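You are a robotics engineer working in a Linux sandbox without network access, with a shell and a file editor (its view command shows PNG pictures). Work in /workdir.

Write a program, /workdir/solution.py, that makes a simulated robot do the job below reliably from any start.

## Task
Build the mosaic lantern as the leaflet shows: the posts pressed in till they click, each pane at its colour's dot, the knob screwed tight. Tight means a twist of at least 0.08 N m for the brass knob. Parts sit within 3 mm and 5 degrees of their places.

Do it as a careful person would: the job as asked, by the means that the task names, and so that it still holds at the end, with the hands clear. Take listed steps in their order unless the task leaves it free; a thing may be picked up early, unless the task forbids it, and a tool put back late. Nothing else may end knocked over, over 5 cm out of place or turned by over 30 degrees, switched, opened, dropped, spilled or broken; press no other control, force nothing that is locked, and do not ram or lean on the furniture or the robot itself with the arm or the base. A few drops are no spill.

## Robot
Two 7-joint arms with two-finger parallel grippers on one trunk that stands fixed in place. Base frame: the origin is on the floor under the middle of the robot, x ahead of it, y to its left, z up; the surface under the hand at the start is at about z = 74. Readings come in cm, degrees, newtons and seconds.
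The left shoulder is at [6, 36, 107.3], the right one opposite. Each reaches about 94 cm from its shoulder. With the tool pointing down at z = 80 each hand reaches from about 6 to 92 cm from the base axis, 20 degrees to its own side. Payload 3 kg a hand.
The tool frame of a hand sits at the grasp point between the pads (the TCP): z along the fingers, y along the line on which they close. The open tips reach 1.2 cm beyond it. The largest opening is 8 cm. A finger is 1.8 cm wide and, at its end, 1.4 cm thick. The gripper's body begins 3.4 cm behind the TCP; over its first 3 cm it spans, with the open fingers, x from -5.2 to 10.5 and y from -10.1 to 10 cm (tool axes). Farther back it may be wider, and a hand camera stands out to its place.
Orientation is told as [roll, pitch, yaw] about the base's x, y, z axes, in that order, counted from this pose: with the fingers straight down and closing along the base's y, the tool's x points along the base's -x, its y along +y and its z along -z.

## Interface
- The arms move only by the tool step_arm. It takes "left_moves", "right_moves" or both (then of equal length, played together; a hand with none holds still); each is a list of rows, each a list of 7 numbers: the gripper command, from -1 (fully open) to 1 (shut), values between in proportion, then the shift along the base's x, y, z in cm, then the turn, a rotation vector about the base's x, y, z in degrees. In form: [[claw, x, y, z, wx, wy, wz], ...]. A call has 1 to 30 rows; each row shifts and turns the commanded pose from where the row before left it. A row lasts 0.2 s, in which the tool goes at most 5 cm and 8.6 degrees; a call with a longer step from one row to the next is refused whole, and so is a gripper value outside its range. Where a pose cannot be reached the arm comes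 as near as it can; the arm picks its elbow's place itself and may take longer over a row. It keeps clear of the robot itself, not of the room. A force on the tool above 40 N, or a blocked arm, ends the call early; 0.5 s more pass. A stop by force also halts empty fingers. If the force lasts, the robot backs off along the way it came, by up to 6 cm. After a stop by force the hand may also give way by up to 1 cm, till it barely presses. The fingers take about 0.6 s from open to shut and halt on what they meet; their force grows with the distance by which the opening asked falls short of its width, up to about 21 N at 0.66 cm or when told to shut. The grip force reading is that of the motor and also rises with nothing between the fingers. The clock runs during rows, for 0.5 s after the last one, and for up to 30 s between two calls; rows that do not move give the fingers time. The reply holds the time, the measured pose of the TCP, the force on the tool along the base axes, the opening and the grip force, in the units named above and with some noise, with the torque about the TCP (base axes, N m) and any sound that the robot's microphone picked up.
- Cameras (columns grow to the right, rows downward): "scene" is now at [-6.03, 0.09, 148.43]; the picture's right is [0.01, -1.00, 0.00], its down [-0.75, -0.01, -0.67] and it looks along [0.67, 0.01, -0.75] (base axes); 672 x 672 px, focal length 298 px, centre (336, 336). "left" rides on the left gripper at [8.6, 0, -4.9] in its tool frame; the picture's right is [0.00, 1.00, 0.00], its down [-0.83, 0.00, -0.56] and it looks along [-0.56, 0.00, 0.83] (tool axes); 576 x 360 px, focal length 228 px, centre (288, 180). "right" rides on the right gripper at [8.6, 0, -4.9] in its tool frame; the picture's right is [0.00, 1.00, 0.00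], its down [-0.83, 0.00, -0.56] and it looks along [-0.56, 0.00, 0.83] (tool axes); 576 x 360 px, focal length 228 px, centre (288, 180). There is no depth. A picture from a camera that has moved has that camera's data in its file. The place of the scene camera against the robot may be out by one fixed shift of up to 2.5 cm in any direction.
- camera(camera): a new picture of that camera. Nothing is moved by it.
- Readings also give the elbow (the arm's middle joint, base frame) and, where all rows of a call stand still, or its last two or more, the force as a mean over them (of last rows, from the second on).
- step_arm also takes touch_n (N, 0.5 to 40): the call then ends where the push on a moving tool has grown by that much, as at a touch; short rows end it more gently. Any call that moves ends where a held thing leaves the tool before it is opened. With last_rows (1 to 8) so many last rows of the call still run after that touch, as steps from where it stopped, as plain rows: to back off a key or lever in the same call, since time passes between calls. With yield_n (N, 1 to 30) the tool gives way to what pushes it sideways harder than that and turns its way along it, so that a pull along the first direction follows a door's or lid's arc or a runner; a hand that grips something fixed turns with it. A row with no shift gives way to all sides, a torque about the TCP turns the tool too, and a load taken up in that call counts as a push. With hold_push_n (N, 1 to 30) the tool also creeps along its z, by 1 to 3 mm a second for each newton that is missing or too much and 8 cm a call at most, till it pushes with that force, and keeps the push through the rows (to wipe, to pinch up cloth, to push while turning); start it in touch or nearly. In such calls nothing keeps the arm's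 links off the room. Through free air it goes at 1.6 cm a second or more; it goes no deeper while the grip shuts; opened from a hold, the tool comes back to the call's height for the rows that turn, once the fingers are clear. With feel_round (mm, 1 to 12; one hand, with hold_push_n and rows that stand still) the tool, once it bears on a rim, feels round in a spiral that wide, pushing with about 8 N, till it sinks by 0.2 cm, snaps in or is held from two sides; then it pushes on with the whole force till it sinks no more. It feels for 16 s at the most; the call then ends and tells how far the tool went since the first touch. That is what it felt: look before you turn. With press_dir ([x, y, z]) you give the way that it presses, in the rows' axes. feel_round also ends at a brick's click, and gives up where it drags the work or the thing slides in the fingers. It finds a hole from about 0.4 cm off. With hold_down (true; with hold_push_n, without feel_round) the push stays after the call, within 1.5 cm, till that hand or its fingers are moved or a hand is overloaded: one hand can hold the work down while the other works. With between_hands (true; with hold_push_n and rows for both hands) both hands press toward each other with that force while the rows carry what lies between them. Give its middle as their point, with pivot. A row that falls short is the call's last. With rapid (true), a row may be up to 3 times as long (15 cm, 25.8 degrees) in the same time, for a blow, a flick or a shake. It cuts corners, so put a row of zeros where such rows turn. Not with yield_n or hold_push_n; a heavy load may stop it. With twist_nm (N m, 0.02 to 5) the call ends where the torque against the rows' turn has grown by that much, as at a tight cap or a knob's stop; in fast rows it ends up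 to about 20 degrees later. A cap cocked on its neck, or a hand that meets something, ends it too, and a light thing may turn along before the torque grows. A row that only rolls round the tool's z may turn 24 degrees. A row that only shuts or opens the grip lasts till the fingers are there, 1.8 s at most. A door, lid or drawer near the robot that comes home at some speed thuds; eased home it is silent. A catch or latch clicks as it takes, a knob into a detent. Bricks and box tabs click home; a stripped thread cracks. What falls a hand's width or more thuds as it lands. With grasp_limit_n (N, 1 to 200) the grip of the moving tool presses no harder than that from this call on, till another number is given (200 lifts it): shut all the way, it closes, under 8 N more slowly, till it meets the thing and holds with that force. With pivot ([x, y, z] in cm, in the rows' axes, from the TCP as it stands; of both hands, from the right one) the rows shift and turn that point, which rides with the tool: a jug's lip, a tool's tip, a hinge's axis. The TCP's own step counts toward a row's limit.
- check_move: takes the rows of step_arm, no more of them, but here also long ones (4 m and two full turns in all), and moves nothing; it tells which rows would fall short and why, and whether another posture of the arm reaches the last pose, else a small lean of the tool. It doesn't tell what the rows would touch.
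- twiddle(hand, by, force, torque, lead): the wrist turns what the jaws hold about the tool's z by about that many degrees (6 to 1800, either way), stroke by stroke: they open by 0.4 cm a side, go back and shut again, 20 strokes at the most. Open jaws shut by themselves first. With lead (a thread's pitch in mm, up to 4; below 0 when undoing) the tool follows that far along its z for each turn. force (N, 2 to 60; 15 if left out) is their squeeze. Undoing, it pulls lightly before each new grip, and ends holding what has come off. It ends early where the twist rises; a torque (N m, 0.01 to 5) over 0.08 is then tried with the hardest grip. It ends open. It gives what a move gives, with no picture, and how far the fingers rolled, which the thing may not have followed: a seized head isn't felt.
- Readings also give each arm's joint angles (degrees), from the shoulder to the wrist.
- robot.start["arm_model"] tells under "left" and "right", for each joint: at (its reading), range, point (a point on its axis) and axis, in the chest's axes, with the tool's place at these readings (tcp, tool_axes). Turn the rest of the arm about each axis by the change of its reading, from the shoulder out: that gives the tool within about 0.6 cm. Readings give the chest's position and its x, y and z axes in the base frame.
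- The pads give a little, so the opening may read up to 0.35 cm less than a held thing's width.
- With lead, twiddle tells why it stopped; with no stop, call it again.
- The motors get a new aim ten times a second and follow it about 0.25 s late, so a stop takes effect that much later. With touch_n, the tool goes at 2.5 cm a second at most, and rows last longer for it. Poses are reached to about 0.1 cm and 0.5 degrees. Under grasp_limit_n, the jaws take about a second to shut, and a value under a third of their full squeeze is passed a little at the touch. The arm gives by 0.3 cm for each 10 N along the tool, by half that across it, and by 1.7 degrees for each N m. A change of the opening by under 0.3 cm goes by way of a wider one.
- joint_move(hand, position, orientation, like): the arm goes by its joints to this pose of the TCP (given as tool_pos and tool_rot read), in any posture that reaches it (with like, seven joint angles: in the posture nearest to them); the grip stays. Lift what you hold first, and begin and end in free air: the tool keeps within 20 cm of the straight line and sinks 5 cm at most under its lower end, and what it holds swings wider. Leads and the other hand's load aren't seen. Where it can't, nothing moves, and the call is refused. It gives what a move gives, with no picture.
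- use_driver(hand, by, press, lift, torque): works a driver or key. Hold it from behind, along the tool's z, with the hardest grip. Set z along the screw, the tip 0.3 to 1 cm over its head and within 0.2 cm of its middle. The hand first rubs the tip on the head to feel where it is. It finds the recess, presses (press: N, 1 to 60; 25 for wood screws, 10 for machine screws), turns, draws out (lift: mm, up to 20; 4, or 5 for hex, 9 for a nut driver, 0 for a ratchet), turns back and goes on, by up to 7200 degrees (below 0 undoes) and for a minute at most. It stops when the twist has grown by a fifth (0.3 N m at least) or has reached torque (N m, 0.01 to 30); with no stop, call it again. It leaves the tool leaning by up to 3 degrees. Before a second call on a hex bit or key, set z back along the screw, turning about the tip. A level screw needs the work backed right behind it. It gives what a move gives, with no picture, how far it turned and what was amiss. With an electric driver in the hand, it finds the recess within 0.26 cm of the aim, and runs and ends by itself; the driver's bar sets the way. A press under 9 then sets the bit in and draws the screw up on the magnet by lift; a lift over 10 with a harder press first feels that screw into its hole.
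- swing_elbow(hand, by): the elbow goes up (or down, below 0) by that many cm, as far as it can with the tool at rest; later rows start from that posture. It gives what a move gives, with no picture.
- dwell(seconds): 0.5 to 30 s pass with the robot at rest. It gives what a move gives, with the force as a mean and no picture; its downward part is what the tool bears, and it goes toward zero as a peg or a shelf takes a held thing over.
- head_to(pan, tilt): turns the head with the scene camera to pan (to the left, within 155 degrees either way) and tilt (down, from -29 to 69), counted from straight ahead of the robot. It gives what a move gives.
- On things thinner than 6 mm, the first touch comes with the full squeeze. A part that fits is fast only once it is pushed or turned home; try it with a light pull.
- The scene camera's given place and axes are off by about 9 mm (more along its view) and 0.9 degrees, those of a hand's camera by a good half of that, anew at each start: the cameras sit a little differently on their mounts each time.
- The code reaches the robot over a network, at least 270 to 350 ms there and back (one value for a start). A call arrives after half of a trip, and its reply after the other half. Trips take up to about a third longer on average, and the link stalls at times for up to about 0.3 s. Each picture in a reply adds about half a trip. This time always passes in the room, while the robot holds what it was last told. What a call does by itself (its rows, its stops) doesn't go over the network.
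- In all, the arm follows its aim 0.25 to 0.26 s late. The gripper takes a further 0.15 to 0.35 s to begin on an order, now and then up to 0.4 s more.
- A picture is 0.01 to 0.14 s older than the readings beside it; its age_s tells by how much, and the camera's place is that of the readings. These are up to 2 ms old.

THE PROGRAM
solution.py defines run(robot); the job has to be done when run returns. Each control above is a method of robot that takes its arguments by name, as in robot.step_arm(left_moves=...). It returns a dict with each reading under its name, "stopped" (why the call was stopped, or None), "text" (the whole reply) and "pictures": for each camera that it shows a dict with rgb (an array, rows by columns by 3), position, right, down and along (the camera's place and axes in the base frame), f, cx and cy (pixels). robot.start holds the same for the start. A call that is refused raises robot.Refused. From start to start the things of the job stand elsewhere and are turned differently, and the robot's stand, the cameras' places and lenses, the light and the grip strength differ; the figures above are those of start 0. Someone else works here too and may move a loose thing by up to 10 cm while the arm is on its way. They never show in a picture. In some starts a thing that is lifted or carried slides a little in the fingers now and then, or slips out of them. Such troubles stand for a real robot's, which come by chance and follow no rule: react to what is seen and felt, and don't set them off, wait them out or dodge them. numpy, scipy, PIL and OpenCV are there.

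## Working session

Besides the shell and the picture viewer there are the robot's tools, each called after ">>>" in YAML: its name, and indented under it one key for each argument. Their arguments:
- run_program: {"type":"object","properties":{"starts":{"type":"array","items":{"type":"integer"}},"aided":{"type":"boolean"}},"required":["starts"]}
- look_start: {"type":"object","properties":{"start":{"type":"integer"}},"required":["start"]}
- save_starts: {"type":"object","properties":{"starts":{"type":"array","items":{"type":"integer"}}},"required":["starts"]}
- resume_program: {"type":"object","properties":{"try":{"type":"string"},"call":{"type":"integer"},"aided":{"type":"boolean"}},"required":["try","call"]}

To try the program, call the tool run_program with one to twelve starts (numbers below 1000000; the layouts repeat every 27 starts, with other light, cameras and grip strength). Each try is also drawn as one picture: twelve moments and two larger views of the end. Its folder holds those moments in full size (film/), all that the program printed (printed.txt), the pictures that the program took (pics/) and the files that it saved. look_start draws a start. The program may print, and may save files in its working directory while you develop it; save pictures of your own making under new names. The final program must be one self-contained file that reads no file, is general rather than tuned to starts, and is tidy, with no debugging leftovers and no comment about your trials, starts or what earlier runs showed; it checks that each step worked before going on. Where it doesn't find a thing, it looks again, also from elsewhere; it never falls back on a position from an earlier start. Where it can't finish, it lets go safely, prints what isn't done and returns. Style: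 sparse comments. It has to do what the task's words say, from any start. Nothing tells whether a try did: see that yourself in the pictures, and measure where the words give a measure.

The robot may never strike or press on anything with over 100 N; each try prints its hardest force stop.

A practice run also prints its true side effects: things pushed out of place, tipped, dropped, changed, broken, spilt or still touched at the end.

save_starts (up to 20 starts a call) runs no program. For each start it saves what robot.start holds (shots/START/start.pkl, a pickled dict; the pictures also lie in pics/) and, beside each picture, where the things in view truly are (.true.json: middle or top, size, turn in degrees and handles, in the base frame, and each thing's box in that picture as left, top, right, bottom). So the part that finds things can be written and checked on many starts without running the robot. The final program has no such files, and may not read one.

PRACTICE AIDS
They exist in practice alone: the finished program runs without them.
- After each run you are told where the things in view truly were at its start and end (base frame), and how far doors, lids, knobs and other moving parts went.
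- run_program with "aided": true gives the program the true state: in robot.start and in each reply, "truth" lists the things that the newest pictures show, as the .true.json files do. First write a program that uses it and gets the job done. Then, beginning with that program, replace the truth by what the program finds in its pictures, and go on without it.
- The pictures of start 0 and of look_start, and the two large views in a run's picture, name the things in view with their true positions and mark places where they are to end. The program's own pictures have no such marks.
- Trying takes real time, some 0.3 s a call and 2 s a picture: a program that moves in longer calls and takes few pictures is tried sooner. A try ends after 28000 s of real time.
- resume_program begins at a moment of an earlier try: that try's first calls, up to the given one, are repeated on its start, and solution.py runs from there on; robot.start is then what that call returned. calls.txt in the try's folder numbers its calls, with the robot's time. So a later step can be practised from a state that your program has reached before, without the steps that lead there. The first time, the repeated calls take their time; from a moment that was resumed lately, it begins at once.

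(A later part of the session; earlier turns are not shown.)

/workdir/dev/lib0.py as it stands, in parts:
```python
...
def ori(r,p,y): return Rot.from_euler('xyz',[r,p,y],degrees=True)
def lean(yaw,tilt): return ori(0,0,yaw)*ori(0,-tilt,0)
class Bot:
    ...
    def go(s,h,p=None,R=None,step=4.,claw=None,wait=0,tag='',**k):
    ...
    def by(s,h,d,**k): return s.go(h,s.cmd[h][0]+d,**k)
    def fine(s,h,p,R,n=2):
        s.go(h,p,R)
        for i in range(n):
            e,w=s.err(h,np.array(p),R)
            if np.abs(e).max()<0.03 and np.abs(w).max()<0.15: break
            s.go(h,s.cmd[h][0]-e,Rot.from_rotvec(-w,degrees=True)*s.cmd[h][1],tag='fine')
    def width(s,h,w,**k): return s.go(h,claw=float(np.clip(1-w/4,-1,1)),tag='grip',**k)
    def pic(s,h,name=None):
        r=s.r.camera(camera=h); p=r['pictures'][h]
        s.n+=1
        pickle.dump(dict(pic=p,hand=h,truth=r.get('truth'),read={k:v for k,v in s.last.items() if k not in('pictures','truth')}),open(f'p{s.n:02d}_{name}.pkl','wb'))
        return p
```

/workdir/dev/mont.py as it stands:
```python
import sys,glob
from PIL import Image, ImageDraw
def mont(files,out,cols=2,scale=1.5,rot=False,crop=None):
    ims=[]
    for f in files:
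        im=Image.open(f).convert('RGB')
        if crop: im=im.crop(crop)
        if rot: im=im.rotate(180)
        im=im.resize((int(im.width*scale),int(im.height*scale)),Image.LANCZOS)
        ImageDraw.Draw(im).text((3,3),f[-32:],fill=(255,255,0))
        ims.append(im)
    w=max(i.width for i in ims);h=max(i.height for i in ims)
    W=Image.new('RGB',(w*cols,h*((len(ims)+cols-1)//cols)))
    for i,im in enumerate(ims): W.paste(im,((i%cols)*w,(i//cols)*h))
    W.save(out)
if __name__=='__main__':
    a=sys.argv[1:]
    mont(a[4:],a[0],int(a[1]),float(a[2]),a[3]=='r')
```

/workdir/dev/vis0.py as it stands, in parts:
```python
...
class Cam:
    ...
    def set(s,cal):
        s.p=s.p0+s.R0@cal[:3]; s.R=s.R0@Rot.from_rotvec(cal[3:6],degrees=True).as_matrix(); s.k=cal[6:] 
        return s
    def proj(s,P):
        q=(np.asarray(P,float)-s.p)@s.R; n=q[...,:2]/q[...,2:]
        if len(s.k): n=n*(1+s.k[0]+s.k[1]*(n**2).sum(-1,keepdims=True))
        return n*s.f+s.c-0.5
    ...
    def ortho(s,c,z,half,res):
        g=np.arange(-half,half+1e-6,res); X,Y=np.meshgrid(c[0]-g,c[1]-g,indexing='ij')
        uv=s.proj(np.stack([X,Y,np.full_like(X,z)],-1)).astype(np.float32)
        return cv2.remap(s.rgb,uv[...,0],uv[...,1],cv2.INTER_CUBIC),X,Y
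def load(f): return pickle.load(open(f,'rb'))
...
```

```bash
cd /workdir; head -42 runs/005_start0/printed.txt | cut -c1-220; ls runs/005_start0/ runs/005_start0/pics | grep -v json | tr '\n' ' '
```

```text
l  t 1.9 p [54.93, 44.92, 105.09] e [-0.07 -0.08  0.09] [-0.1 -0.1 -0.1] F [-0.2, -0.1, -0.4] w 8.0 0.0 j4 130.1
dict_keys(['stopped', 'text', 'taken', 'pictures'])
r  t 5.0 p [71.71, -7.84, 88.22] e [-0.29  0.16  0.22] [-0.1  0.1  0. ] F [-0.1, -0.1, 0.5] w 7.99 0.1 j4 85.4
r zero t 6.1 p [71.7, -7.9, 88.18] e [-0.3   0.1   0.18] [0. 0. 0.] F [0.3, -0.4, 0.0] w 7.99 0.1 j4 85.8
r zero t 8.2 p [71.7, -7.9, 88.18] e [-0.3   0.1   0.18] [0. 0. 0.] F [0.0, 0.5, 0.0] w 7.99 0.0 j4 85.8
r  t 9.3 p [71.94, -7.96, 88.14] e [-0.16  0.04  0.14] [0. 0. 0.] F [-0.4, -0.4, -0.4] w 7.99 0.0 j4 85.1
r  t 10.3 p [72.12, -7.97, 88.18] e [-0.08  0.03  0.18] [0. 0. 0.] F [0.2, 0.5, -0.6] w 7.99 0.0 j4 84.6
r  t 11.4 p [72.0, -7.84, 88.05] e [-0.1   0.16  0.05] [0. 0. 0.] F [-0.7, -0.1, 0.2] w 7.99 0.1 j4 84.8
r  t 12.6 p [72.01, -7.84, 88.06] e [-0.09  0.11  0.06] [0. 0. 0.] F [-0.1, 0.4, -0.5] w 7.99 0.0 j4 84.8
r  t 13.6 p [72.03, -7.85, 88.19] e [-0.07  0.05  0.19] [0. 0. 0.] F [-0.1, -0.9, 0.4] w 7.99 0.0 j4 84.8
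r  t 14.7 p [72.08, -7.94, 87.16] e [-0.02 -0.04  0.16] [0. 0. 0.] F [0.8, -0.5, 0.1] w 7.99 0.0 j4 84.7
r  t 15.8 p [71.99, -7.97, 88.07] e [-0.11 -0.07  0.07] [0. 0. 0.] F [0.2, 0.1, -0.1] w 7.99 0.0 j4 85.1
r  t 19.4 p [73.89, -7.92, 88.03] e [-0.11  0.08  0.03] [ 0.   0.  -0.1] F [-0.2, 0.3, -0.3] w 7.99 0.1 j4 78.7
r  t 23.1 p [73.99, -7.92, 88.13] e [-0.01  0.08  0.13] [-0.2 -0.2  0.1] F [0.1, -0.4, -0.5] w 7.99 0.1 j4 78.6
r  t 26.5 p [73.95, -8.03, 88.11] e [-0.05 -0.03  0.11] [-0.2 -0.2  0.2] F [-0.1, -0.4, -0.5] w 7.99 0.0 j4 78.4
r  t 30.2 p [74.03, -8.02, 88.0] e [ 0.03 -0.02  0.  ] [-0.1 -0.1 -0. ] F [-1.1, 0.4, -0.1] w 7.99 0.0 j4 77.4
r  t 33.8 p [73.97, -8.06, 88.04] e [-0.03 -0.06  0.04] [ 0.   0.1 -0.2] F [0.1, -0.4, -0.2] w 7.99 0.1 j4 78.1
r  t 37.1 p [71.92, -8.04, 81.05] e [-0.08 -0.04  0.05] [ 0.1 -0.  -0.2] F [-0.4, 0.6, -0.3] w 7.99 0.0 j4 84.6
r  t 39.6 p [71.84, -8.08, 99.96] e [-0.16 -0.08 -0.04] [0.  0.1 0. ] F [-0.1, -0.6, -0.6] w 7.99 0.1 j4 80.9
r  t 43.3 p [73.9, -8.0, 84.99] e [-0.1   0.1  -0.01] [-0.2 -0.3  0.2] F [1.5, -0.2, 0.9] w 7.99 0.0 j4 78.7
r grip t 45.2 p [73.9, -8.02, 84.98] e [-0.1   0.08 -0.02] [-0.2  0.2 -0. ] F [0.1, 1.0, -0.3] w 0.02 16.4 j4 78.2
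r  t 46.6 p [73.88, -8.05, 77.72] e [-0.12  0.05  0.22] [-0.2  0.1 -0. ] F [-0.3, -0.1, 0.3] w 0.02 16.8 j4 76.3
r  t 49.1 p [73.88, -8.09, 75.83] e [-0.12  0.01  1.33] [-0.2  0.1 -0.1] F [0.0, -0.2, 0.1] w 0.02 16.1 j4 75.2 stopped in row 8 (right hand): the force on the tool changed by as much as was asked; the commanded pose now
r  t 50.3 p [73.9, -8.05, 76.09] e [0.02 0.04 0.01] [-0.  -0.1  0. ] F [0.5, 0.5, 0.3] w 0.02 16.8 j4 75.3
r  t 55.0 p [66.09, -3.33, 76.21] e [ 0.21 -0.24  0.13] [-0.  -0.1  0. ] F [2.3, -2.2, 2.4] w 0.02 16.5 j4 92.0
r  t 56.5 p [65.88, -3.1, 85.98] e [ 0.   -0.01 -0.1 ] [-0.  -0.   0.1] F [-0.8, 0.3, -0.4] w 0.02 16.6 j4 94.9
r grip t 58.2 p [65.86, -3.09, 86.02] e [-0.02  0.   -0.06] [-0.  -0.1  0. ] F [0.3, -0.4, 1.1] w 8.0 0.1 j4 94.9
r  t 61.1 p [62.12, -24.97, 100.1] e [0.12 0.03 0.1 ] [-0.1 -0.3 -0.2] F [0.1, 0.8, -0.2] w 8.0 0.1 j4 118.9
r  t 63.2 p [62.01, -25.12, 95.05] e [ 0.01 -0.12  0.05] [-0.2 -0.2  0.1] F [0.3, 0.4, -0.8] w 8.0 0.1 j4 121.6
l  t 66.6 p [62.15, -0.13, 97.1] e [ 0.15 -0.13  0.1 ] [ 0.1 -0.2 -0.1] F [-0.8, 0.1, -0.4] w 8.0 0.1 j4 111.3
r  t 69.3 p [62.03, -25.16, 95.06] e [ 0.03 -0.16  0.06] [ 0.  -0.3  0.4] F [-1.2, 0.6, -0.4] w 8.0 0.1 j4 121.6
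r  t 72.0 p [62.04, -25.01, 94.96] e [ 0.04 -0.01 -0.04] [ 0.1 -0.2  0.2] F [0.5, 0.4, 0.0] w 8.0 0.0 j4 121.5
r  t 75.9 p [62.12, -24.98, 94.86] e [ 0.12  0.02 -0.14] [-0.1 -0.2 -0.3] F [0.2, 0.1, -0.4] w 8.0 0.0 j4 121.4
r grip t 77.7 p [62.12, -24.98, 94.86] e [ 0.12  0.02 -0.14] [-0.1 -0.2 -0. ] F [-0.1, 0.5, -0.4] w 0.0 16.1 j4 121.4
r grip t 80.7 p [62.12, -24.98, 94.86] e [ 0.12  0.02 -0.14] [-0.1 -0.2 -0. ] F [-0.8, -0.1, 0.2] w 8.0 0.0 j4 121.4
l  t 82.6 p [61.73, 20.27, 97.03] e [-0.27  0.27  0.03] [-0.1 -0.2  0.1] F [0.9, -0.6, -0.5] w 8.0 0.0 j4 120.7
r  t 84.5 p [79.72, -25.29, 90.16] e [0.32 0.11 0.16] [-0.1 -0.1 -0. ] F [-0.1, 0.7, 0.1] w 8.0 0.0 j4 74.7
r  t 86.1 p [79.58, -25.58, 78.95] e [ 0.18 -0.18  0.05] [-0.1 -0.2 -0. ] F [0.0, 1.1, -0.2] w 8.0 0.1 j4 74.3
r fine t 87.2 p [79.32, -25.4, 78.87] e [ 0.1  -0.18  0.02] [-0.2 -0.4 -0. ] F [-0.2, 0.2, 0.8] w 8.0 0.2 j4 75.2
r fine t 88.4 p [79.35, -25.41, 78.89] e [ 0.05 -0.19  0.01] [-0.3 -0.2  0. ] F [0.7, -0.2, 0.4] w 8.0 0.0 j4 74.4
r grip t 91.0 p [79.32, -25.41, 78.86] e [ 0.02 -0.19 -0.02] [-0.3 -0.1  0. ] F [-0.9, 0.8, 0.5] w 3.79 21.1 j4 74.5
r  t 95.5 p [79.43, -25.29, 90.71] e [ 0.13 -0.07 -0.17] [-0.3 -0.1  0. ] F [0.5, -0.3, -1.2] w 3.79 20.5 j4 75.2
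runs/005_start0/: calls.txt film film.png p01_cal.pkl p02_cal.pkl p03_cal.pkl p04_cal.pkl p05_cal.pkl p06_cal.pkl p07_after.pkl p08_hand.pkl p09_hand.pkl p10_hand.pkl p11_hand.pkl p12_shut.pkl p13_roof.pkl p14_roof.pkl p15_roof.pkl p16_roof.pkl p17_roof.pkl pics printed.txt solution.py  runs/005_start0/pics: 000_left.png 000_right.png 000_scene.png 002_right.png 016_right.png 018_right.png 022_right.png 025_right.png 029_right.png 031_right.png 045_right.png 049_left.png 051_left.png 054_left.png 058_left.png 059_right.png 067_right.png 070_right.png 075_left.png 077_left.png 080_left.png 
```

```bash
cd /workdir; P=runs/005_start0/pics; python3 dev/mont.py pics/a.png 2 1.5 n $P/049_left.png $P/054_left.png $P/058_left.png $P/075_left.png $P/077_left.png $P/080_left.png; python3 - <<'E'
from PIL import Image
im=Image.open('/workdir/pics/a.png'); im.rotate(180).save('/workdir/pics/a.png')
E
```

```text
(no output)
```

View /workdir/pics/a.png

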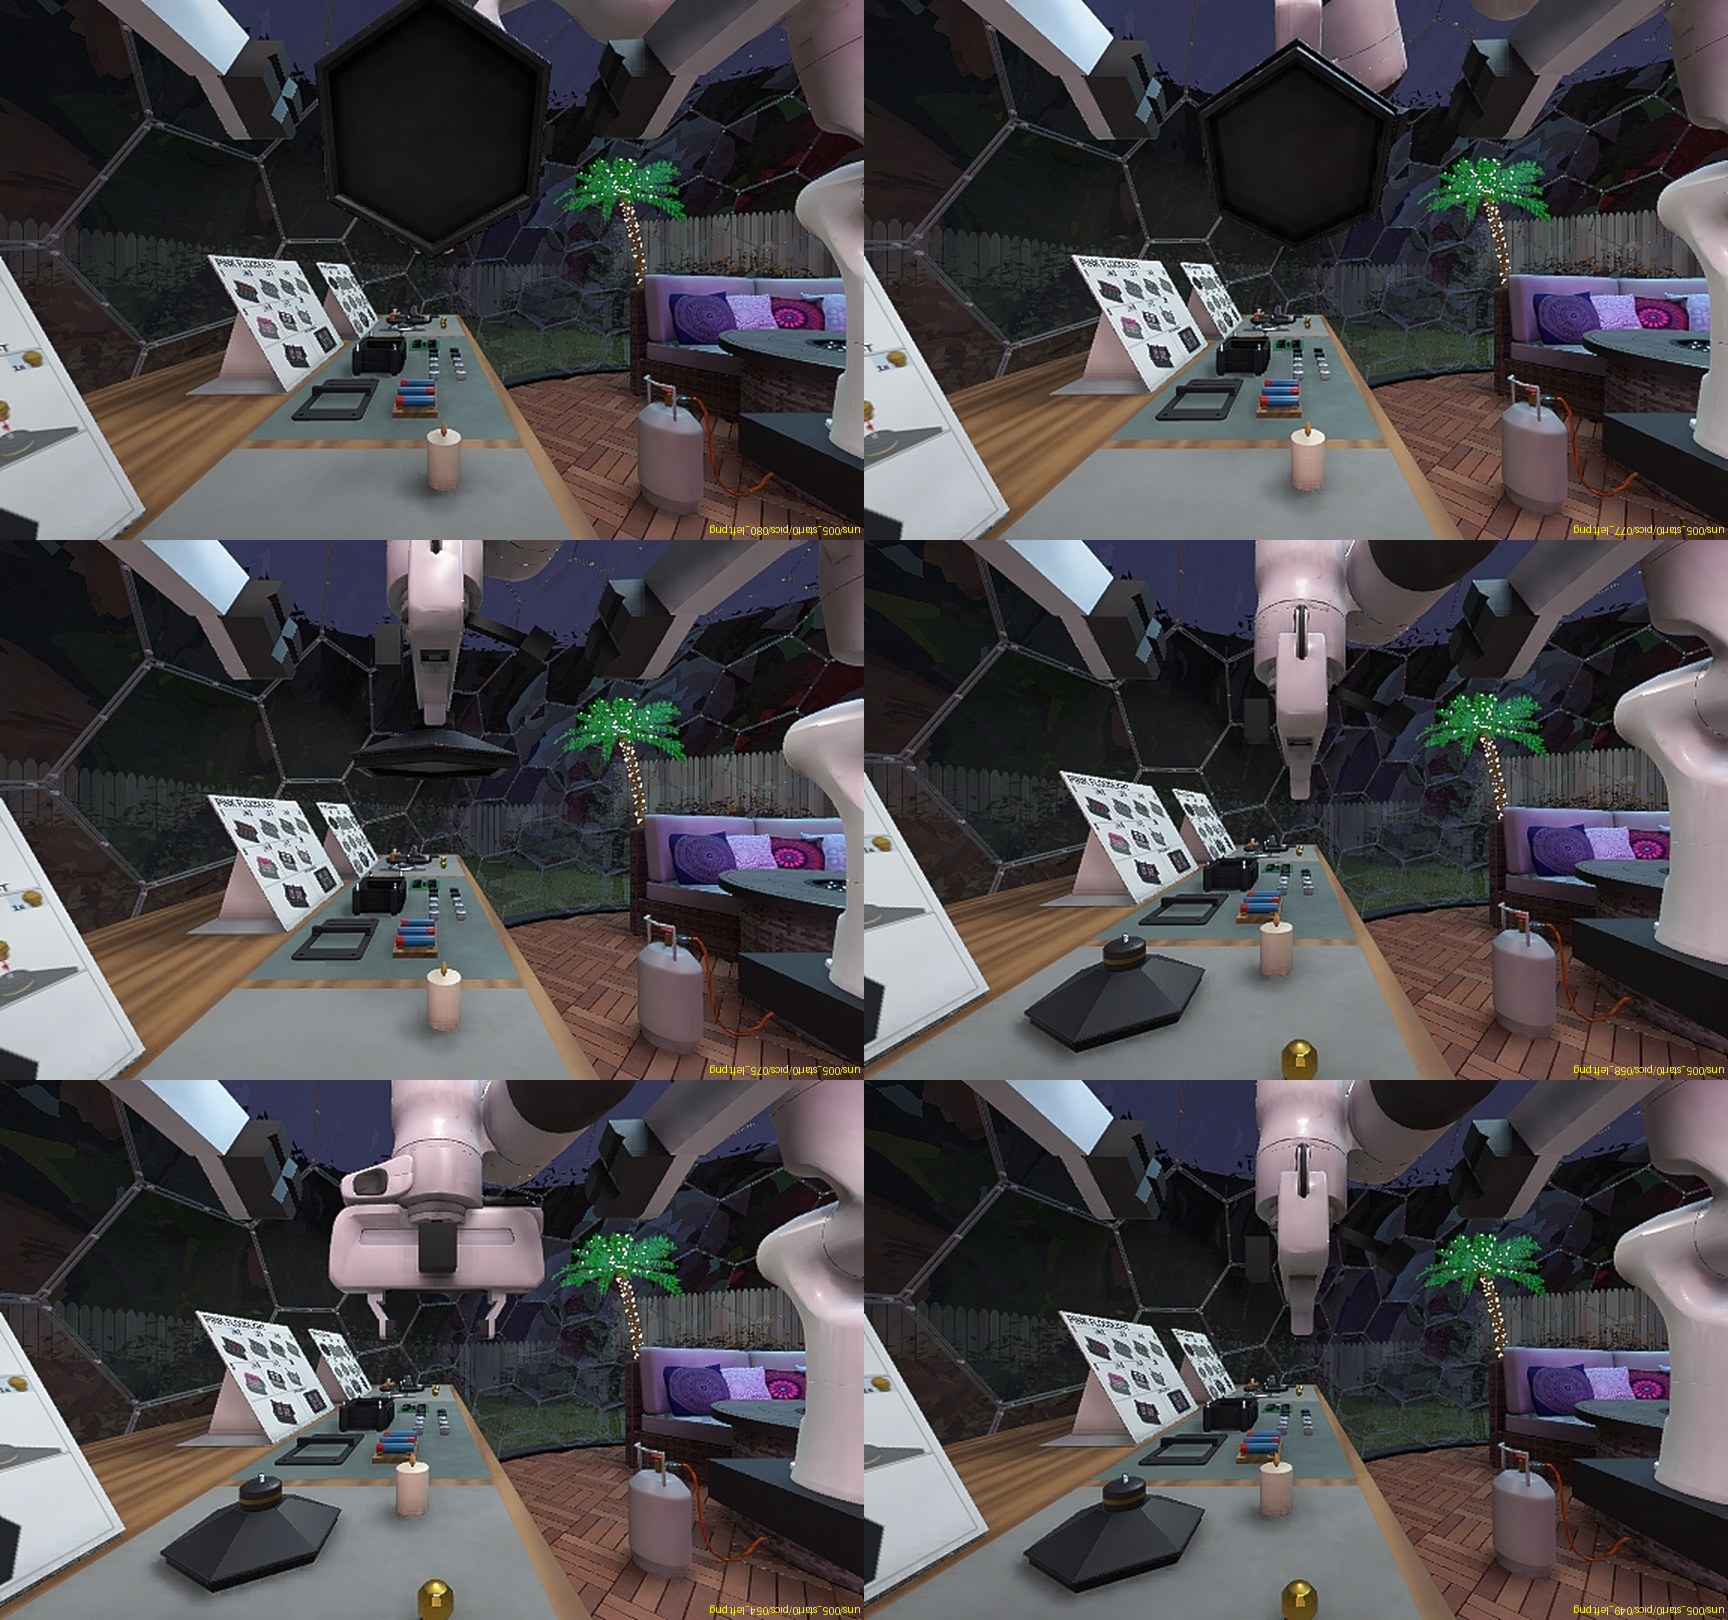

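```bash
cd /workdir; cat > dev/ba1.py <<'E'
import sys; sys.path.insert(0,'dev')
from vis0 import *
np.set_printoptions(suppress=True,linewidth=200)
def dots(c,ctr,yaw):
    im,X,Y=c.ortho(ctr,75.8,8.5,0.04); im=im.astype(float); out=[]
    ch=im.max(2)-im.min(2)
    n,lab,st,ce=cv2.connectedComponentsWithStats((ch>25).astype(np.uint8))
    for k in range(1,n):
        a=st[k,4]*0.04**2
        if not 0.4<a<1.3: continue
        m=cv2.dilate((lab==k).astype(np.uint8),np.ones((7,7)))>0
        pk=np.percentile(ch[lab==k],80); w=np.clip((ch/pk-0.3)/0.4,0,1)*m
        P=np.array([(X*w).sum()/w.sum(),(Y*w).sum()/w.sum(),75.8])
        d=P[:2]-ctr; r=np.hypot(*d); an=np.degrees(np.arctan2(d[1],d[0]))
        if not 5<r<7.2 or w.sum()*0.0016<0.4: continue
        out.append((int(round((an-yaw)/60))%6,c.proj(P)))
    return out
def calib(cams,ctr,yaw):
    obs=[(i,j,uv) for i,c in enumerate(cams) for j,uv in dots(c,ctr,yaw)]
    def res(x):
        out=[]
        for c in cams: c.set(x[:6])
        for i,j,uv in obs:
            a=np.radians(x[8]+60*j); out+=list(cams[i].proj([x[6]+x[10]*np.cos(a),x[7]+x[10]*np.sin(a),x[9]])-uv)
        return np.r_[out,x[:3]/0.3*0.1,x[3:6]/0.3*0.1]
    r=least_squares(res,np.r_[np.zeros(6),ctr,yaw,75.8,6.1],loss='soft_l1',f_scale=0.3)
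    print(len(obs),r.x.round(3),np.sqrt(np.mean(r.fun**2)))
    print('sd',(np.sqrt(np.diag(np.linalg.inv(r.jac.T@r.jac)))*0.15).round(3))
    return r.x
if __name__=='__main__':
    c1=[Cam(load(f)['pic']) for f in sorted(glob.glob('runs/005_start0/p*cal.pkl'))]
    x=calib(c1,(74,-8.1),-10)
    c2=[Cam(load(f)['pic']) for f in sorted(glob.glob('runs/004_start0/p*.pkl'))[5:12]]
    x=calib(c1+c2,(74,-8.1),-10)
    np.save('dev/cal0r.npy',x)
    c=c2[2]; g=np.arange(-8.5,8.5,0.02); U,V=np.meshgrid(g,g); a=np.radians(x[8])
    acc=[]
    for c in (c2[2],c1[4],c2[1]):
        P=np.stack([x[6]+U*np.cos(a)-V*np.sin(a),x[7]+U*np.sin(a)+V*np.cos(a),0*U+x[9]],-1)
        uv=c.proj(P).astype(np.float32); acc.append(cv2.remap(c.rgb,uv[...,0],uv[...,1],cv2.INTER_CUBIC))
    im=(np.clip(acc[0]/130.,0,1)**0.7*255).astype(np.uint8)
    for k in range(-8,9):
        p=int((k+8.5)/0.02); cv2.line(im,(p,420),(p,430),(255,0,0)); cv2.line(im,(420,p),(430,p),(255,0,0))
    Image.fromarray(im).save('pics/a.png')
    gr=acc[0].mean(2)
    print('along x',[(round(g[i],2),int(gr[425,i])) for i in range(40,215,4)])
    print('along y',[(round(g[i],2),int(gr[i,425])) for i in range(15,200,4)])
E
python3 dev/ba1.py | sed 's/np.float64//g'
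```

```text
36 [ 0.194  0.289  0.07   0.396 -0.373 -0.248 74.005 -8.166 -9.833 75.852  6.053] 0.10884863799633479
sd [0.029 0.256 0.378 0.033 0.101 0.14  0.003 0.003 0.171 0.457 0.007]
73 [ 0.203  0.203  0.222  0.4   -0.413 -0.155 74.005 -8.166 -9.933 75.702  6.043] 0.1335935419825971
sd [0.006 0.01  0.016 0.017 0.018 0.012 0.002 0.002 0.019 0.017 0.002]
along x [((-7.7), 103), ((-7.62), 102), ((-7.54), 100), ((-7.46), 99), ((-7.38), 98), ((-7.3), 95), ((-7.22), 95), ((-7.14), 94), ((-7.06), 94), ((-6.98), 94), ((-6.9), 92), ((-6.82), 92), ((-6.74), 93), ((-6.66), 93), ((-6.58), 76), ((-6.5), 64), ((-6.42), 81), ((-6.34), 96), ((-6.26), 95), ((-6.18), 95), ((-6.1), 93), ((-6.02), 94), ((-5.94), 95), ((-5.86), 93), ((-5.78), 96), ((-5.7), 89), ((-5.62), 71), ((-5.54), 51), ((-5.46), 24), ((-5.38), 28), ((-5.3), 41), ((-5.22), 44), ((-5.14), 47), ((-5.06), 53), ((-4.98), 49), ((-4.9), 33), ((-4.82), 57), ((-4.74), 67), ((-4.66), 67), ((-4.58), 66), ((-4.5), 66), ((-4.42), 64), ((-4.34), 65), ((-4.26), 65)]
along y [((-8.2), 90), ((-8.12), 89), ((-8.04), 89), ((-7.96), 88), ((-7.88), 88), ((-7.8), 88), ((-7.72), 88), ((-7.64), 90), ((-7.56), 82), ((-7.48), 60), ((-7.4), 44), ((-7.32), 43), ((-7.24), 43), ((-7.16), 43), ((-7.08), 42), ((-7.0), 43), ((-6.92), 42), ((-6.84), 43), ((-6.76), 42), ((-6.68), 41), ((-6.6), 41), ((-6.52), 39), ((-6.44), 26), ((-6.36), 21), ((-6.28), 11), ((-6.2), 0), ((-6.12), 1), ((-6.04), 1), ((-5.96), 1), ((-5.88), 1), ((-5.8), 2), ((-5.72), 0), ((-5.64), 1), ((-5.56), 12), ((-5.48), 30), ((-5.4), 37), ((-5.32), 37), ((-5.24), 37), ((-5.16), 36), ((-5.08), 38), ((-5.0), 37), ((-4.92), 38), ((-4.84), 37), ((-4.76), 37), ((-4.68), 36), ((-4.6), 37), ((-4.52), 36)]
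```

View /workdir/pics/a.png

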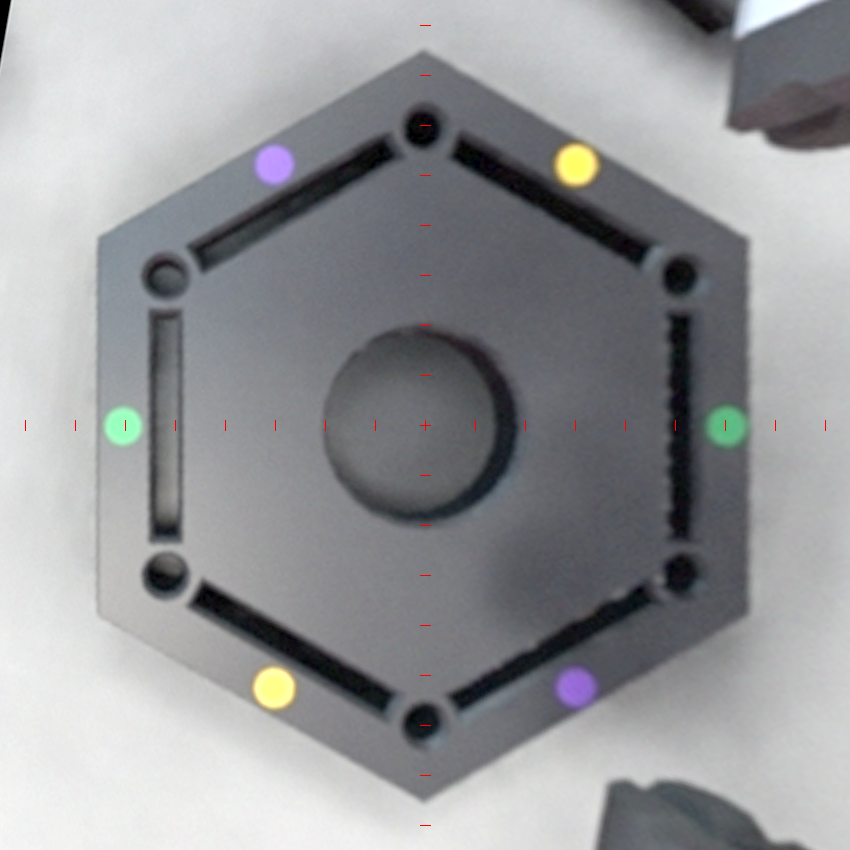

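```bash
cd /workdir; cat > dev/exp_common.py <<'E'
def dots(c,ctr):
    im,X,Y=c.ortho(ctr,75.72,8.5,0.04); im=im.astype(float); out=[]
    ch=im.max(2)-im.min(2)
    n,lab,st,ce=cv2.connectedComponentsWithStats((ch>25).astype(np.uint8))
    for k in range(1,n):
        a=st[k,4]*0.04**2
        if not 0.35<a<1.0: continue
        m=cv2.dilate((lab==k).astype(np.uint8),np.ones((7,7)))>0
        pk=np.percentile(ch[lab==k],80); w=np.clip((ch/pk-0.3)/0.4,0,1)*m
        P=np.array([(X*w).sum()/w.sum(),(Y*w).sum()/w.sum(),75.72])
        d=P[:2]-ctr; r=np.hypot(*d)
        if 5<r<7.2 and w.sum()*0.0016>0.38: out.append(P)
    return out
def fitbase(c,ctr,yaw):
    P=np.array(dots(c,np.array(ctr)))[:,:2]; d=P-ctr
    j=np.round((np.degrees(np.arctan2(d[:,1],d[:,0]))-yaw)/60)
    f=lambda x:(x[:2]+6.045*np.c_[np.cos(np.radians(x[2]+60*j)),np.sin(np.radians(x[2]+60*j))]-P).ravel()
    r=least_squares(f,np.r_[ctr,yaw],loss='soft_l1',f_scale=0.03); print('base',len(P),r.x.round(3),np.abs(r.fun).max().round(3))
    return r.x
CALR=np.array([0.203,0.203,0.222,0.4,-0.413,-0.155])
def u(a): return np.array([np.cos(np.radians(a)),np.sin(np.radians(a))])
E
cat dev/lib0.py dev/vis0.py dev/exp_common.py > solution.py; cat >> solution.py <<'E'
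def run(robot):
    b=Bot(robot)
    b.go('left',[55,45,105])
    b.go('right',[74,-8.1,88],ori(0,0,80),claw=1)
    b.go('right',[74,-8.1,76.1],step=2)
    b.by('right',[-6,6,0],step=0.5)
    b.by('right',[0,0,12])
    b.go('right',[68,-2,86],ori(0,0,0),claw=-1)
    B=fitbase(Cam(b.pic('right','base'),CALR),(68.2,-2.3),-5)
    b.go('right',[62,-31.8,90]); b.pic('right','candle')
    b.go('right',[64.9,-31.8,83]); b.pic('right','candle')
    b.fine('right',[64.9,-31.8,78.0],ori(0,0,0)); b.width('right',0); b.pic('right','candleheld')
    b.by('right',[0,0,9],step=1.5)
    b.go('right',[*B[:2],87])
    b.fine('right',[*B[:2],80.5],ori(0,0,0)); b.pic('right','candleover')
    b.go('right',[*B[:2],77.5],step=0.3,touch_n=3)
    b.width('right',6); b.by('right',[0,0,10]); b.width('right',8)
    B=fitbase(Cam(b.pic('right','base'),CALR),B[:2],B[2])
    b.go('right',[60,-32,100])
    for p,R in [([68,-2,90],lean(0,0)),([68,-2,90],lean(-90,0)),([68,-2,90],lean(-160,0)),([70,-2,88],lean(-30,20)),([68,-2,90],lean(70,0)),([68,-2,97],lean(0,-8))]:
        b.go('left',p,R); b.pic('left','cal')
    b.go('left',[66,19,95],lean(0,0))
    b.go('left',[63.8,21.9,89],lean(0,0)); b.pic('left','post')
    b.width('left',3.5)
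    b.fine('left',[63.8,21.9,83.8],lean(0,0)); b.pic('left','post'); b.width('left',0); b.pic('left','postheld')
    for i in range(3): b.by('left',[0,0,0.5],wait=3)
    b.by('left',[0,0,11],step=2,wait=3);  b.pic('left','postheld')
    b.go('left',[64,5,96])
    b.go('right',[64,-8,92],lean(90,35)); b.pic('right','postside')
    b.go('right',[64,-2,89],lean(90,35)); b.pic('right','postside')
    b.go('right',[64,-20,92],lean(90,35))
    H=B[:2]+6*u(B[2]+150)
    b.go('left',[*H,90]); b.fine('left',[*H,85.4],lean(0,0)); b.pic('left','postover'); b.pic('right','postover')
    for i in range(16):
        r=b.by('left',[0,0,-0.15],wait=3)
        if r['stopped'] or r['left_wrist_force'][2]>32: break
    b.pic('left','postin'); b.pic('right','postin')
    b.width('left',3.5); b.by('left',[0,0,6]); b.pic('left','postin');b.pic('right','postin')
E
```

```text
(no output)
```

>>> run_program:
  starts: [0]
  aided: true

```text
start 0: the program ran to its end; ended at 143 s after 89 calls; force stops 0; side effects: none; picture: runs/006_start0/film.png
truly, at the start (base frame, cm): lantern base middle [74.0, -8.1, 74.9], turned -100.0 degrees; pillar candle middle [64.9, -31.8, 77.3], turned 14.0 degrees; lantern roof middle [79.4, -25.4, 77.2], turned -90.0 degrees; yellow mosaic pane middle [82.9, 21.3, 79.4], turned 0.0 degrees; green mosaic pane middle [82.9, 24.9, 79.4], turned 0.0 degrees; purple mosaic pane middle [82.9, 17.7, 79.4], turned 0.0 degrees; yellow mosaic pane middle [82.9, 10.5, 79.4], turned 0.0 degrees; green mosaic pane middle [82.9, 6.9, 79.4], turned 0.0 degrees; purple mosaic pane middle [82.9, 14.1, 79.4], turned 0.0 degrees; brass knob middle [62.4, -15.0, 75.3], turned 48.0 degrees; brass post middle [63.8, 21.9, 79.8], turned -54.0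 degrees; brass post middle [66.7, 17.9, 79.8], turned -54.0 degrees; brass post middle [69.6, 13.8, 79.8], turned -54.0 degrees; brass post middle [67.8, 24.8, 79.8], turned -54.0 degrees; brass post middle [70.7, 20.8, 79.8], turned -54.0 degrees; brass post middle [73.7, 16.7, 79.8], turned -54.0 degrees
truly, at the end (base frame, cm): lantern base middle [68.1, -2.7, 74.9], turned -96.0 degrees; pillar candle middle [68.2, -2.7, 77.9], turned 13.0 degrees; lantern roof middle [79.4, -25.4, 77.2], turned -90.0 degrees; yellow mosaic pane middle [82.9, 21.3, 79.4], turned 0.0 degrees; green mosaic pane middle [82.9, 24.9, 79.4], turned 0.0 degrees; purple mosaic pane middle [82.9, 17.7, 79.4], turned 0.0 degrees; yellow mosaic pane middle [82.9, 10.5, 79.4], turned 0.0 degrees; green mosaic pane middle [82.9, 6.9, 79.4], turned 0.0 degrees; purple mosaic pane middle [82.9, 14.1, 79.4], turned 0.0 degrees; brass knob middle [62.4, -15.0, 75.3], turned 48.0 degrees; brass post middle [63.3, 0.9, 79.9], turned -55.0 degrees; brass post middle [66.7, 17.9, 79.8], turned -54.0 degrees; brass post middle [69.6, 13.8, 79.8], turned -54.0 degrees; brass post middle [67.8, 24.8, 79.8], turned -54.0 degrees; brass post middle [70.7, 20.8, 79.8], turned -54.0 degrees; brass post middle [73.7, 16.7, 79.8], turned -54.0 degrees
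1 j4 118.0
l  t 104.3 p [63.19, 0.7, 90.27] e [-0.07 -0.19  0.27] [ 0.  -0.2  0.2] F [0.3, 0.8, 0.1] w 1.03 20.6 j4 98.6
l  t 105.6 p [63.2, 0.72, 85.63] e [-0.06 -0.17  0.23] [ 0.  -0.1  0.1] F [-0.8, 0.4, -0.6] w 1.03 20.9 j4 98.7
l fine t 106.7 p [63.26, 0.86, 85.32] e [-0.06 -0.19  0.15] [ 0.1 -0.2  0.2] F [-0.7, -0.2, -0.3] w 1.03 21.1 j4 98.6
l fine t 107.8 p [63.37, 0.94, 85.42] e [ 0.05 -0.14  0.17] [ 0.2 -0.3  0.3] F [0.5, -0.5, 0.6] w 1.03 20.8 j4 98.5
l  t 110.6 p [63.25, 0.93, 85.28] e [-0.07 -0.15  0.18] [ 0.2 -0.3  0.3] F [0.6, 0.7, 0.0] w 1.03 21.3 j4 98.7
l  t 112.2 p [63.35, 0.93, 85.13] e [ 0.03 -0.15  0.18] [ 0.2 -0.3  0.3] F [-0.6, -1.2, 0.0] w 1.03 20.7 j4 98.5
l  t 114.0 p [63.43, 0.92, 84.96] e [ 0.11 -0.16  0.16] [ 0.2 -0.3  0.3] F [-0.2, -1.2, -0.8] w 1.03 21.4 j4 98.3
l  t 115.7 p [63.36, 0.85, 84.79] e [ 0.04 -0.23  0.14] [ 0.2 -0.3  0.3] F [-0.1, -0.2, 0.4] w 1.03 21.0 j4 98.3
l  t 117.4 p [63.31, 0.87, 84.61] e [-0.01 -0.21  0.11] [-0.1 -0.1  0.3] F [-0.1, 0.8, 0.5] w 1.03 21.7 j4 98.4
l  t 119.2 p [63.32, 0.88, 84.49] e [ 0.   -0.2   0.14] [-0.1 -0.1  0.3] F [0.0, 0.1, 0.6] w 1.03 20.6 j4 98.4
l  t 120.9 p [63.31, 0.9, 84.39] e [-0.01 -0.18  0.19] [-0.1 -0.1  0.3] F [-0.2, 0.2, -0.7] w 1.03 20.9 j4 98.5
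l  t 122.6 p [63.32, 0.91, 84.14] e [ 0.   -0.17  0.09] [-0.2 -0.1  0.3] F [-0.7, -0.7, 0.3] w 1.03 20.8 j4 98.5
l  t 124.3 p [63.3, 0.9, 83.92] e [-0.02 -0.18  0.02] [-0.2 -0.1  0.3] F [-0.1, 0.9, -0.9] w 1.03 20.5 j4 98.4
l  t 126.1 p [63.31, 0.91, 83.86] e [-0.01 -0.17  0.11] [-0.2 -0.1  0.3] F [-0.2, -1.0, 0.7] w 1.03 20.3 j4 98.4
l  t 127.8 p [63.31, 0.91, 83.84] e [-0.01 -0.17  0.24] [-0.2 -0.1  0.3] F [1.0, -0.2, 1.5] w 1.03 21.3 j4 98.4
l  t 129.5 p [63.27, 0.92, 83.75] e [-0.05 -0.16  0.3 ] [-0.1 -0.2  0.3] F [-3.0, 1.6, 5.8] w 1.03 21.1 j4 98.5 heard: snap
l  t 131.1 p [63.28, 0.91, 83.75] e [-0.04 -0.17  0.45] [-0.1 -0.1  0.3] F [-5.3, 2.8, 8.7] w 1.03 20.8 j4 98.4
l  t 132.9 p [63.3, 0.9, 83.75] e [-0.02 -0.18  0.6 ] [-0.2 -0.1  0.3] F [-6.1, 3.0, 11.1] w 1.03 20.8 j4 98.4
l  t 134.7 p [63.32, 0.9, 83.74] e [ 0.   -0.18  0.74] [-0.2 -0.2  0.3] F [-6.6, 4.1, 14.5] w 1.03 20.9 j4 98.4
l  t 136.5 p [63.32, 0.89, 83.74] e [ 0.   -0.19  0.89] [-0.2 -0.3  0.3] F [-4.6, 4.2, 14.8] w 1.03 20.7 j4 98.5
l grip t 140.1 p [63.28, 0.91, 83.73] e [-0.04 -0.17  0.88] [-0.2 -0.4  0.3] F [0.0, 0.0, -0.2] w 3.53 0.0 j4 98.7
l  t 141.3 p [63.41, 0.82, 88.81] e [ 0.09 -0.26 -0.04] [-0.2  0.1 -0.2] F [0.7, 0.3, -0.7] w 3.53 0.0 j4 98.0
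```

```bash
cd /workdir; sed -n 1,42p runs/006_start0/printed.txt | cut -c1-150 | grep -v "^l  t \(5\|6\)"; cat > dev/pk.py <<'E'
import sys,pickle,glob
from PIL import Image, ImageDraw
out,cols,sc=sys.argv[1],int(sys.argv[2]),float(sys.argv[3]); ims=[]
for f in sys.argv[4:]:
    im=Image.fromarray(pickle.load(open(f,'rb'))['pic']['rgb']).rotate(180); im=im.resize((int(im.width*sc),int(im.height*sc)),Image.LANCZOS)
    ImageDraw.Draw(im).text((3,3),f.split('/')[-1],fill=(255,255,0)); ims.append(im)
w,h=ims[0].size; W=Image.new('RGB',(w*cols,h*((len(ims)+cols-1)//cols)))
for i,im in enumerate(ims): W.paste(im,((i%cols)*w,(i//cols)*h))
W.save(out)
E
ls runs/006_start0/*.pkl | xargs -n1 basename | tr '\n' ' '; R=runs/006_start0; python3 dev/pk.py pics/a.png 3 1.1 $R/p03* $R/p04* $R/p05* $R/p13* $R/p14* $R/p15* $R/p16* $R/p17* $R/p18* $R/p19* $R/p20* $R/p23*
```

```text
l  t 1.9 p [54.93, 44.92, 105.09] e [-0.07 -0.08  0.09] [-0.1 -0.1 -0.1] F [-0.2, -0.1, -0.4] w 8.0 0.0 j4 130.1
r  t 5.8 p [73.92, -8.07, 88.15] e [-0.08  0.03  0.15] [-0.2  0.2 -0.2] F [-0.3, 0.0, 1.5] w 0.0 16.4 j4 78.5
r  t 8.6 p [74.22, -8.17, 76.24] e [ 0.22 -0.07  0.14] [-0.2  0.2 -0.2] F [0.1, -0.3, 0.3] w 0.0 16.1 j4 74.4
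r  t 13.0 p [68.13, -2.14, 76.3] e [ 0.13 -0.04  0.2 ] [-0.3  0.2 -0.2] F [2.1, -3.2, 0.0] w 0.0 16.8 j4 84.8
r  t 14.5 p [68.07, -2.08, 88.18] e [0.07 0.02 0.08] [-0.1  0.  -0.1] F [0.0, -0.2, -1.0] w 0.0 16.8 j4 87.9
r  t 17.6 p [68.15, -1.94, 86.23] e [0.15 0.06 0.23] [ 0.1  0.2 -0.2] F [0.5, -0.6, 0.5] w 8.01 0.1 j4 87.6
base 6 [68.098 -2.697 -6.443] 0.022
r  t 21.4 p [62.0, -31.43, 89.97] e [ 0.    0.37 -0.03] [-0.   0.1  0.1] F [-0.6, -0.1, 0.6] w 8.01 0.0 j4 124.7
r  t 24.1 p [64.71, -31.79, 83.12] e [-0.19  0.01  0.12] [0.  0.  0.1] F [-0.6, 0.0, -1.0] w 8.01 0.0 j4 118.8
r  t 26.0 p [64.94, -31.78, 78.16] e [0.04 0.02 0.16] [0.  0.  0.1] F [0.7, -0.4, 0.8] w 8.01 0.1 j4 116.9
r fine t 27.1 p [64.91, -31.78, 78.03] e [0.05 0.04 0.19] [0.  0.  0.2] F [0.0, -0.5, 0.6] w 8.01 0.1 j4 116.9
r fine t 28.2 p [64.89, -31.9, 77.91] e [ 0.04 -0.06  0.1 ] [0.  0.  0.3] F [0.1, 0.7, 0.1] w 8.01 0.0 j4 116.9
r grip t 30.0 p [64.82, -31.89, 77.92] e [-0.03 -0.05  0.11] [ 0.   0.  -0.1] F [0.2, -0.2, 1.5] w 3.68 20.8 j4 117.1
r  t 32.6 p [64.97, -31.65, 86.83] e [0.12 0.19 0.02] [ 0.   0.1 -0.1] F [-0.2, -0.5, -1.0] w 3.68 21.1 j4 118.4
r  t 35.0 p [68.17, -2.8, 87.29] e [ 0.07 -0.1   0.29] [-0.1  0.  -0.2] F [-1.0, -0.2, -1.0] w 3.68 21.3 j4 88.9
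r  t 36.4 p [68.2, -2.81, 80.91] e [ 0.1  -0.11  0.41] [0. 0. 0.] F [-0.9, 0.8, -0.6] w 3.68 21.0 j4 88.1
r fine t 37.5 p [68.12, -2.7, 80.34] e [ 0.12 -0.12  0.25] [0.  0.  0.2] F [-0.1, 0.8, -0.3] w 3.68 21.0 j4 88.0
r fine t 38.6 p [68.1, -2.72, 80.4] e [ 0.13 -0.14  0.15] [ 0.   0.1 -0.2] F [0.0, -0.1, 0.2] w 3.68 20.6 j4 88.0
r  t 41.6 p [68.07, -2.58, 78.64] e [-0.03  0.12  1.14] [ 0.   0.1 -0.2] F [-0.3, -0.7, -0.6] w 3.68 21.1 j4 87.2 stopped in row 8 (right hand): the f
r grip t 43.1 p [68.19, -2.68, 78.61] e [ 0.12 -0.1  -0.03] [0. 0. 0.] F [1.4, -0.2, 0.7] w 6.0 0.0 j4 87.1
r  t 44.5 p [68.12, -2.82, 88.57] e [ 0.05 -0.24 -0.07] [0. 0. 0.] F [1.1, -0.3, -0.5] w 6.0 0.0 j4 89.0
r grip t 46.0 p [68.14, -2.81, 88.57] e [ 0.07 -0.23 -0.07] [0. 0. 0.] F [0.0, 0.2, -0.6] w 8.02 0.2 j4 88.9
base 6 [68.087 -2.677 -6.422] 0.029
r  t 49.3 p [60.2, -32.13, 99.77] e [ 0.2  -0.13 -0.23] [ 0.1 -0.   0.1] F [0.7, 0.2, 0.0] w 8.02 0.1 j4 124.8
l  t 72.1 p [68.0, -2.23, 97.07] e [ 0.   -0.23  0.07] [-0.1 -0.2  0. ] F [0.5, 0.1, 1.1] w 8.0 0.0 j4 67.7
l  t 74.8 p [65.92, 18.63, 95.26] e [-0.08 -0.37  0.26] [-0.1  0.1 -0.2] F [0.5, -1.4, -0.9] w 8.0 0.1 j4 109.1
l  t 76.1 p [63.9, 21.51, 89.23] e [ 0.1  -0.39  0.23] [-0.1  0.1 -0.2] F [0.3, 0.2, 0.3] w 8.0 0.0 j4 117.0
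l grip t 78.5 p [63.91, 21.52, 89.23] e [ 0.11 -0.38  0.23] [ 0.   0.2 -0.1] F [0.2, 0.1, -0.4] w 3.58 0.1 j4 116.9
l  t 79.8 p [63.81, 21.6, 84.35] e [ 0.01 -0.3   0.55] [ 0.   0.1 -0.1] F [0.4, -0.5, 0.1] w 3.58 0.1 j4 117.3
l fine t 80.9 p [63.85, 21.96, 83.65] e [ 0.06 -0.24  0.4 ] [ 0.   0.3 -0.2] F [-0.2, 0.2, 0.0] w 3.58 0.1 j4 117.2
l fine t 82.0 p [63.73, 21.96, 83.73] e [-0.01 -0.18  0.33] [ 0.  -0.1  0.2] F [0.9, -0.1, -0.3] w 3.58 0.0 j4 117.9
l grip t 84.0 p [63.74, 21.96, 83.74] e [ 0.   -0.18  0.34] [ 0.  -0.1  0.2] F [0.2, -0.2, -0.2] w 1.03 21.0 j4 117.9
l  t 86.2 p [63.72, 21.97, 84.18] e [-0.02 -0.17  0.28] [ 0.  -0.1  0.2] F [-0.5, 0.0, -0.6] w 1.03 21.3 j4 118.0
l  t 87.9 p [63.71, 21.96, 84.65] e [-0.03 -0.18  0.25] [ 0.  -0.1  0.2] F [-0.2, 0.2, 0.5] w 1.03 20.5 j4 118.0
l  t 89.6 p [63.72, 21.96, 85.07] e [-0.02 -0.18  0.17] [ 0.  -0.1  0.2] F [0.2, 1.2, -1.1] w 1.03 20.7 j4 118.1
l  t 92.3 p [63.55, 22.18, 96.03] e [-0.19  0.04  0.13] [ 0.  -0.1  0.2] F [0.3, 0.2, -0.7] w 1.03 21.4 j4 116.6
l  t 94.8 p [63.76, 4.74, 96.11] e [-0.24 -0.26  0.11] [ 0.  -0.1  0.2] F [0.0, 1.2, 0.1] w 1.03 20.9 j4 100.8
p01_base.pkl p02_candle.pkl p03_candle.pkl p04_candleheld.pkl p05_candleover.pkl p06_base.pkl p07_cal.pkl p08_cal.pkl p09_cal.pkl p10_cal.pkl p11_cal.pkl p12_cal.pkl p13_post.pkl p14_post.pkl p15_postheld.pkl p16_postheld.pkl p17_postside.pkl p18_postside.pkl p19_postover.pkl p20_postover.pkl p21_postin.pkl p22_postin.pkl p23_postin.pkl p24_postin.pkl 
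```

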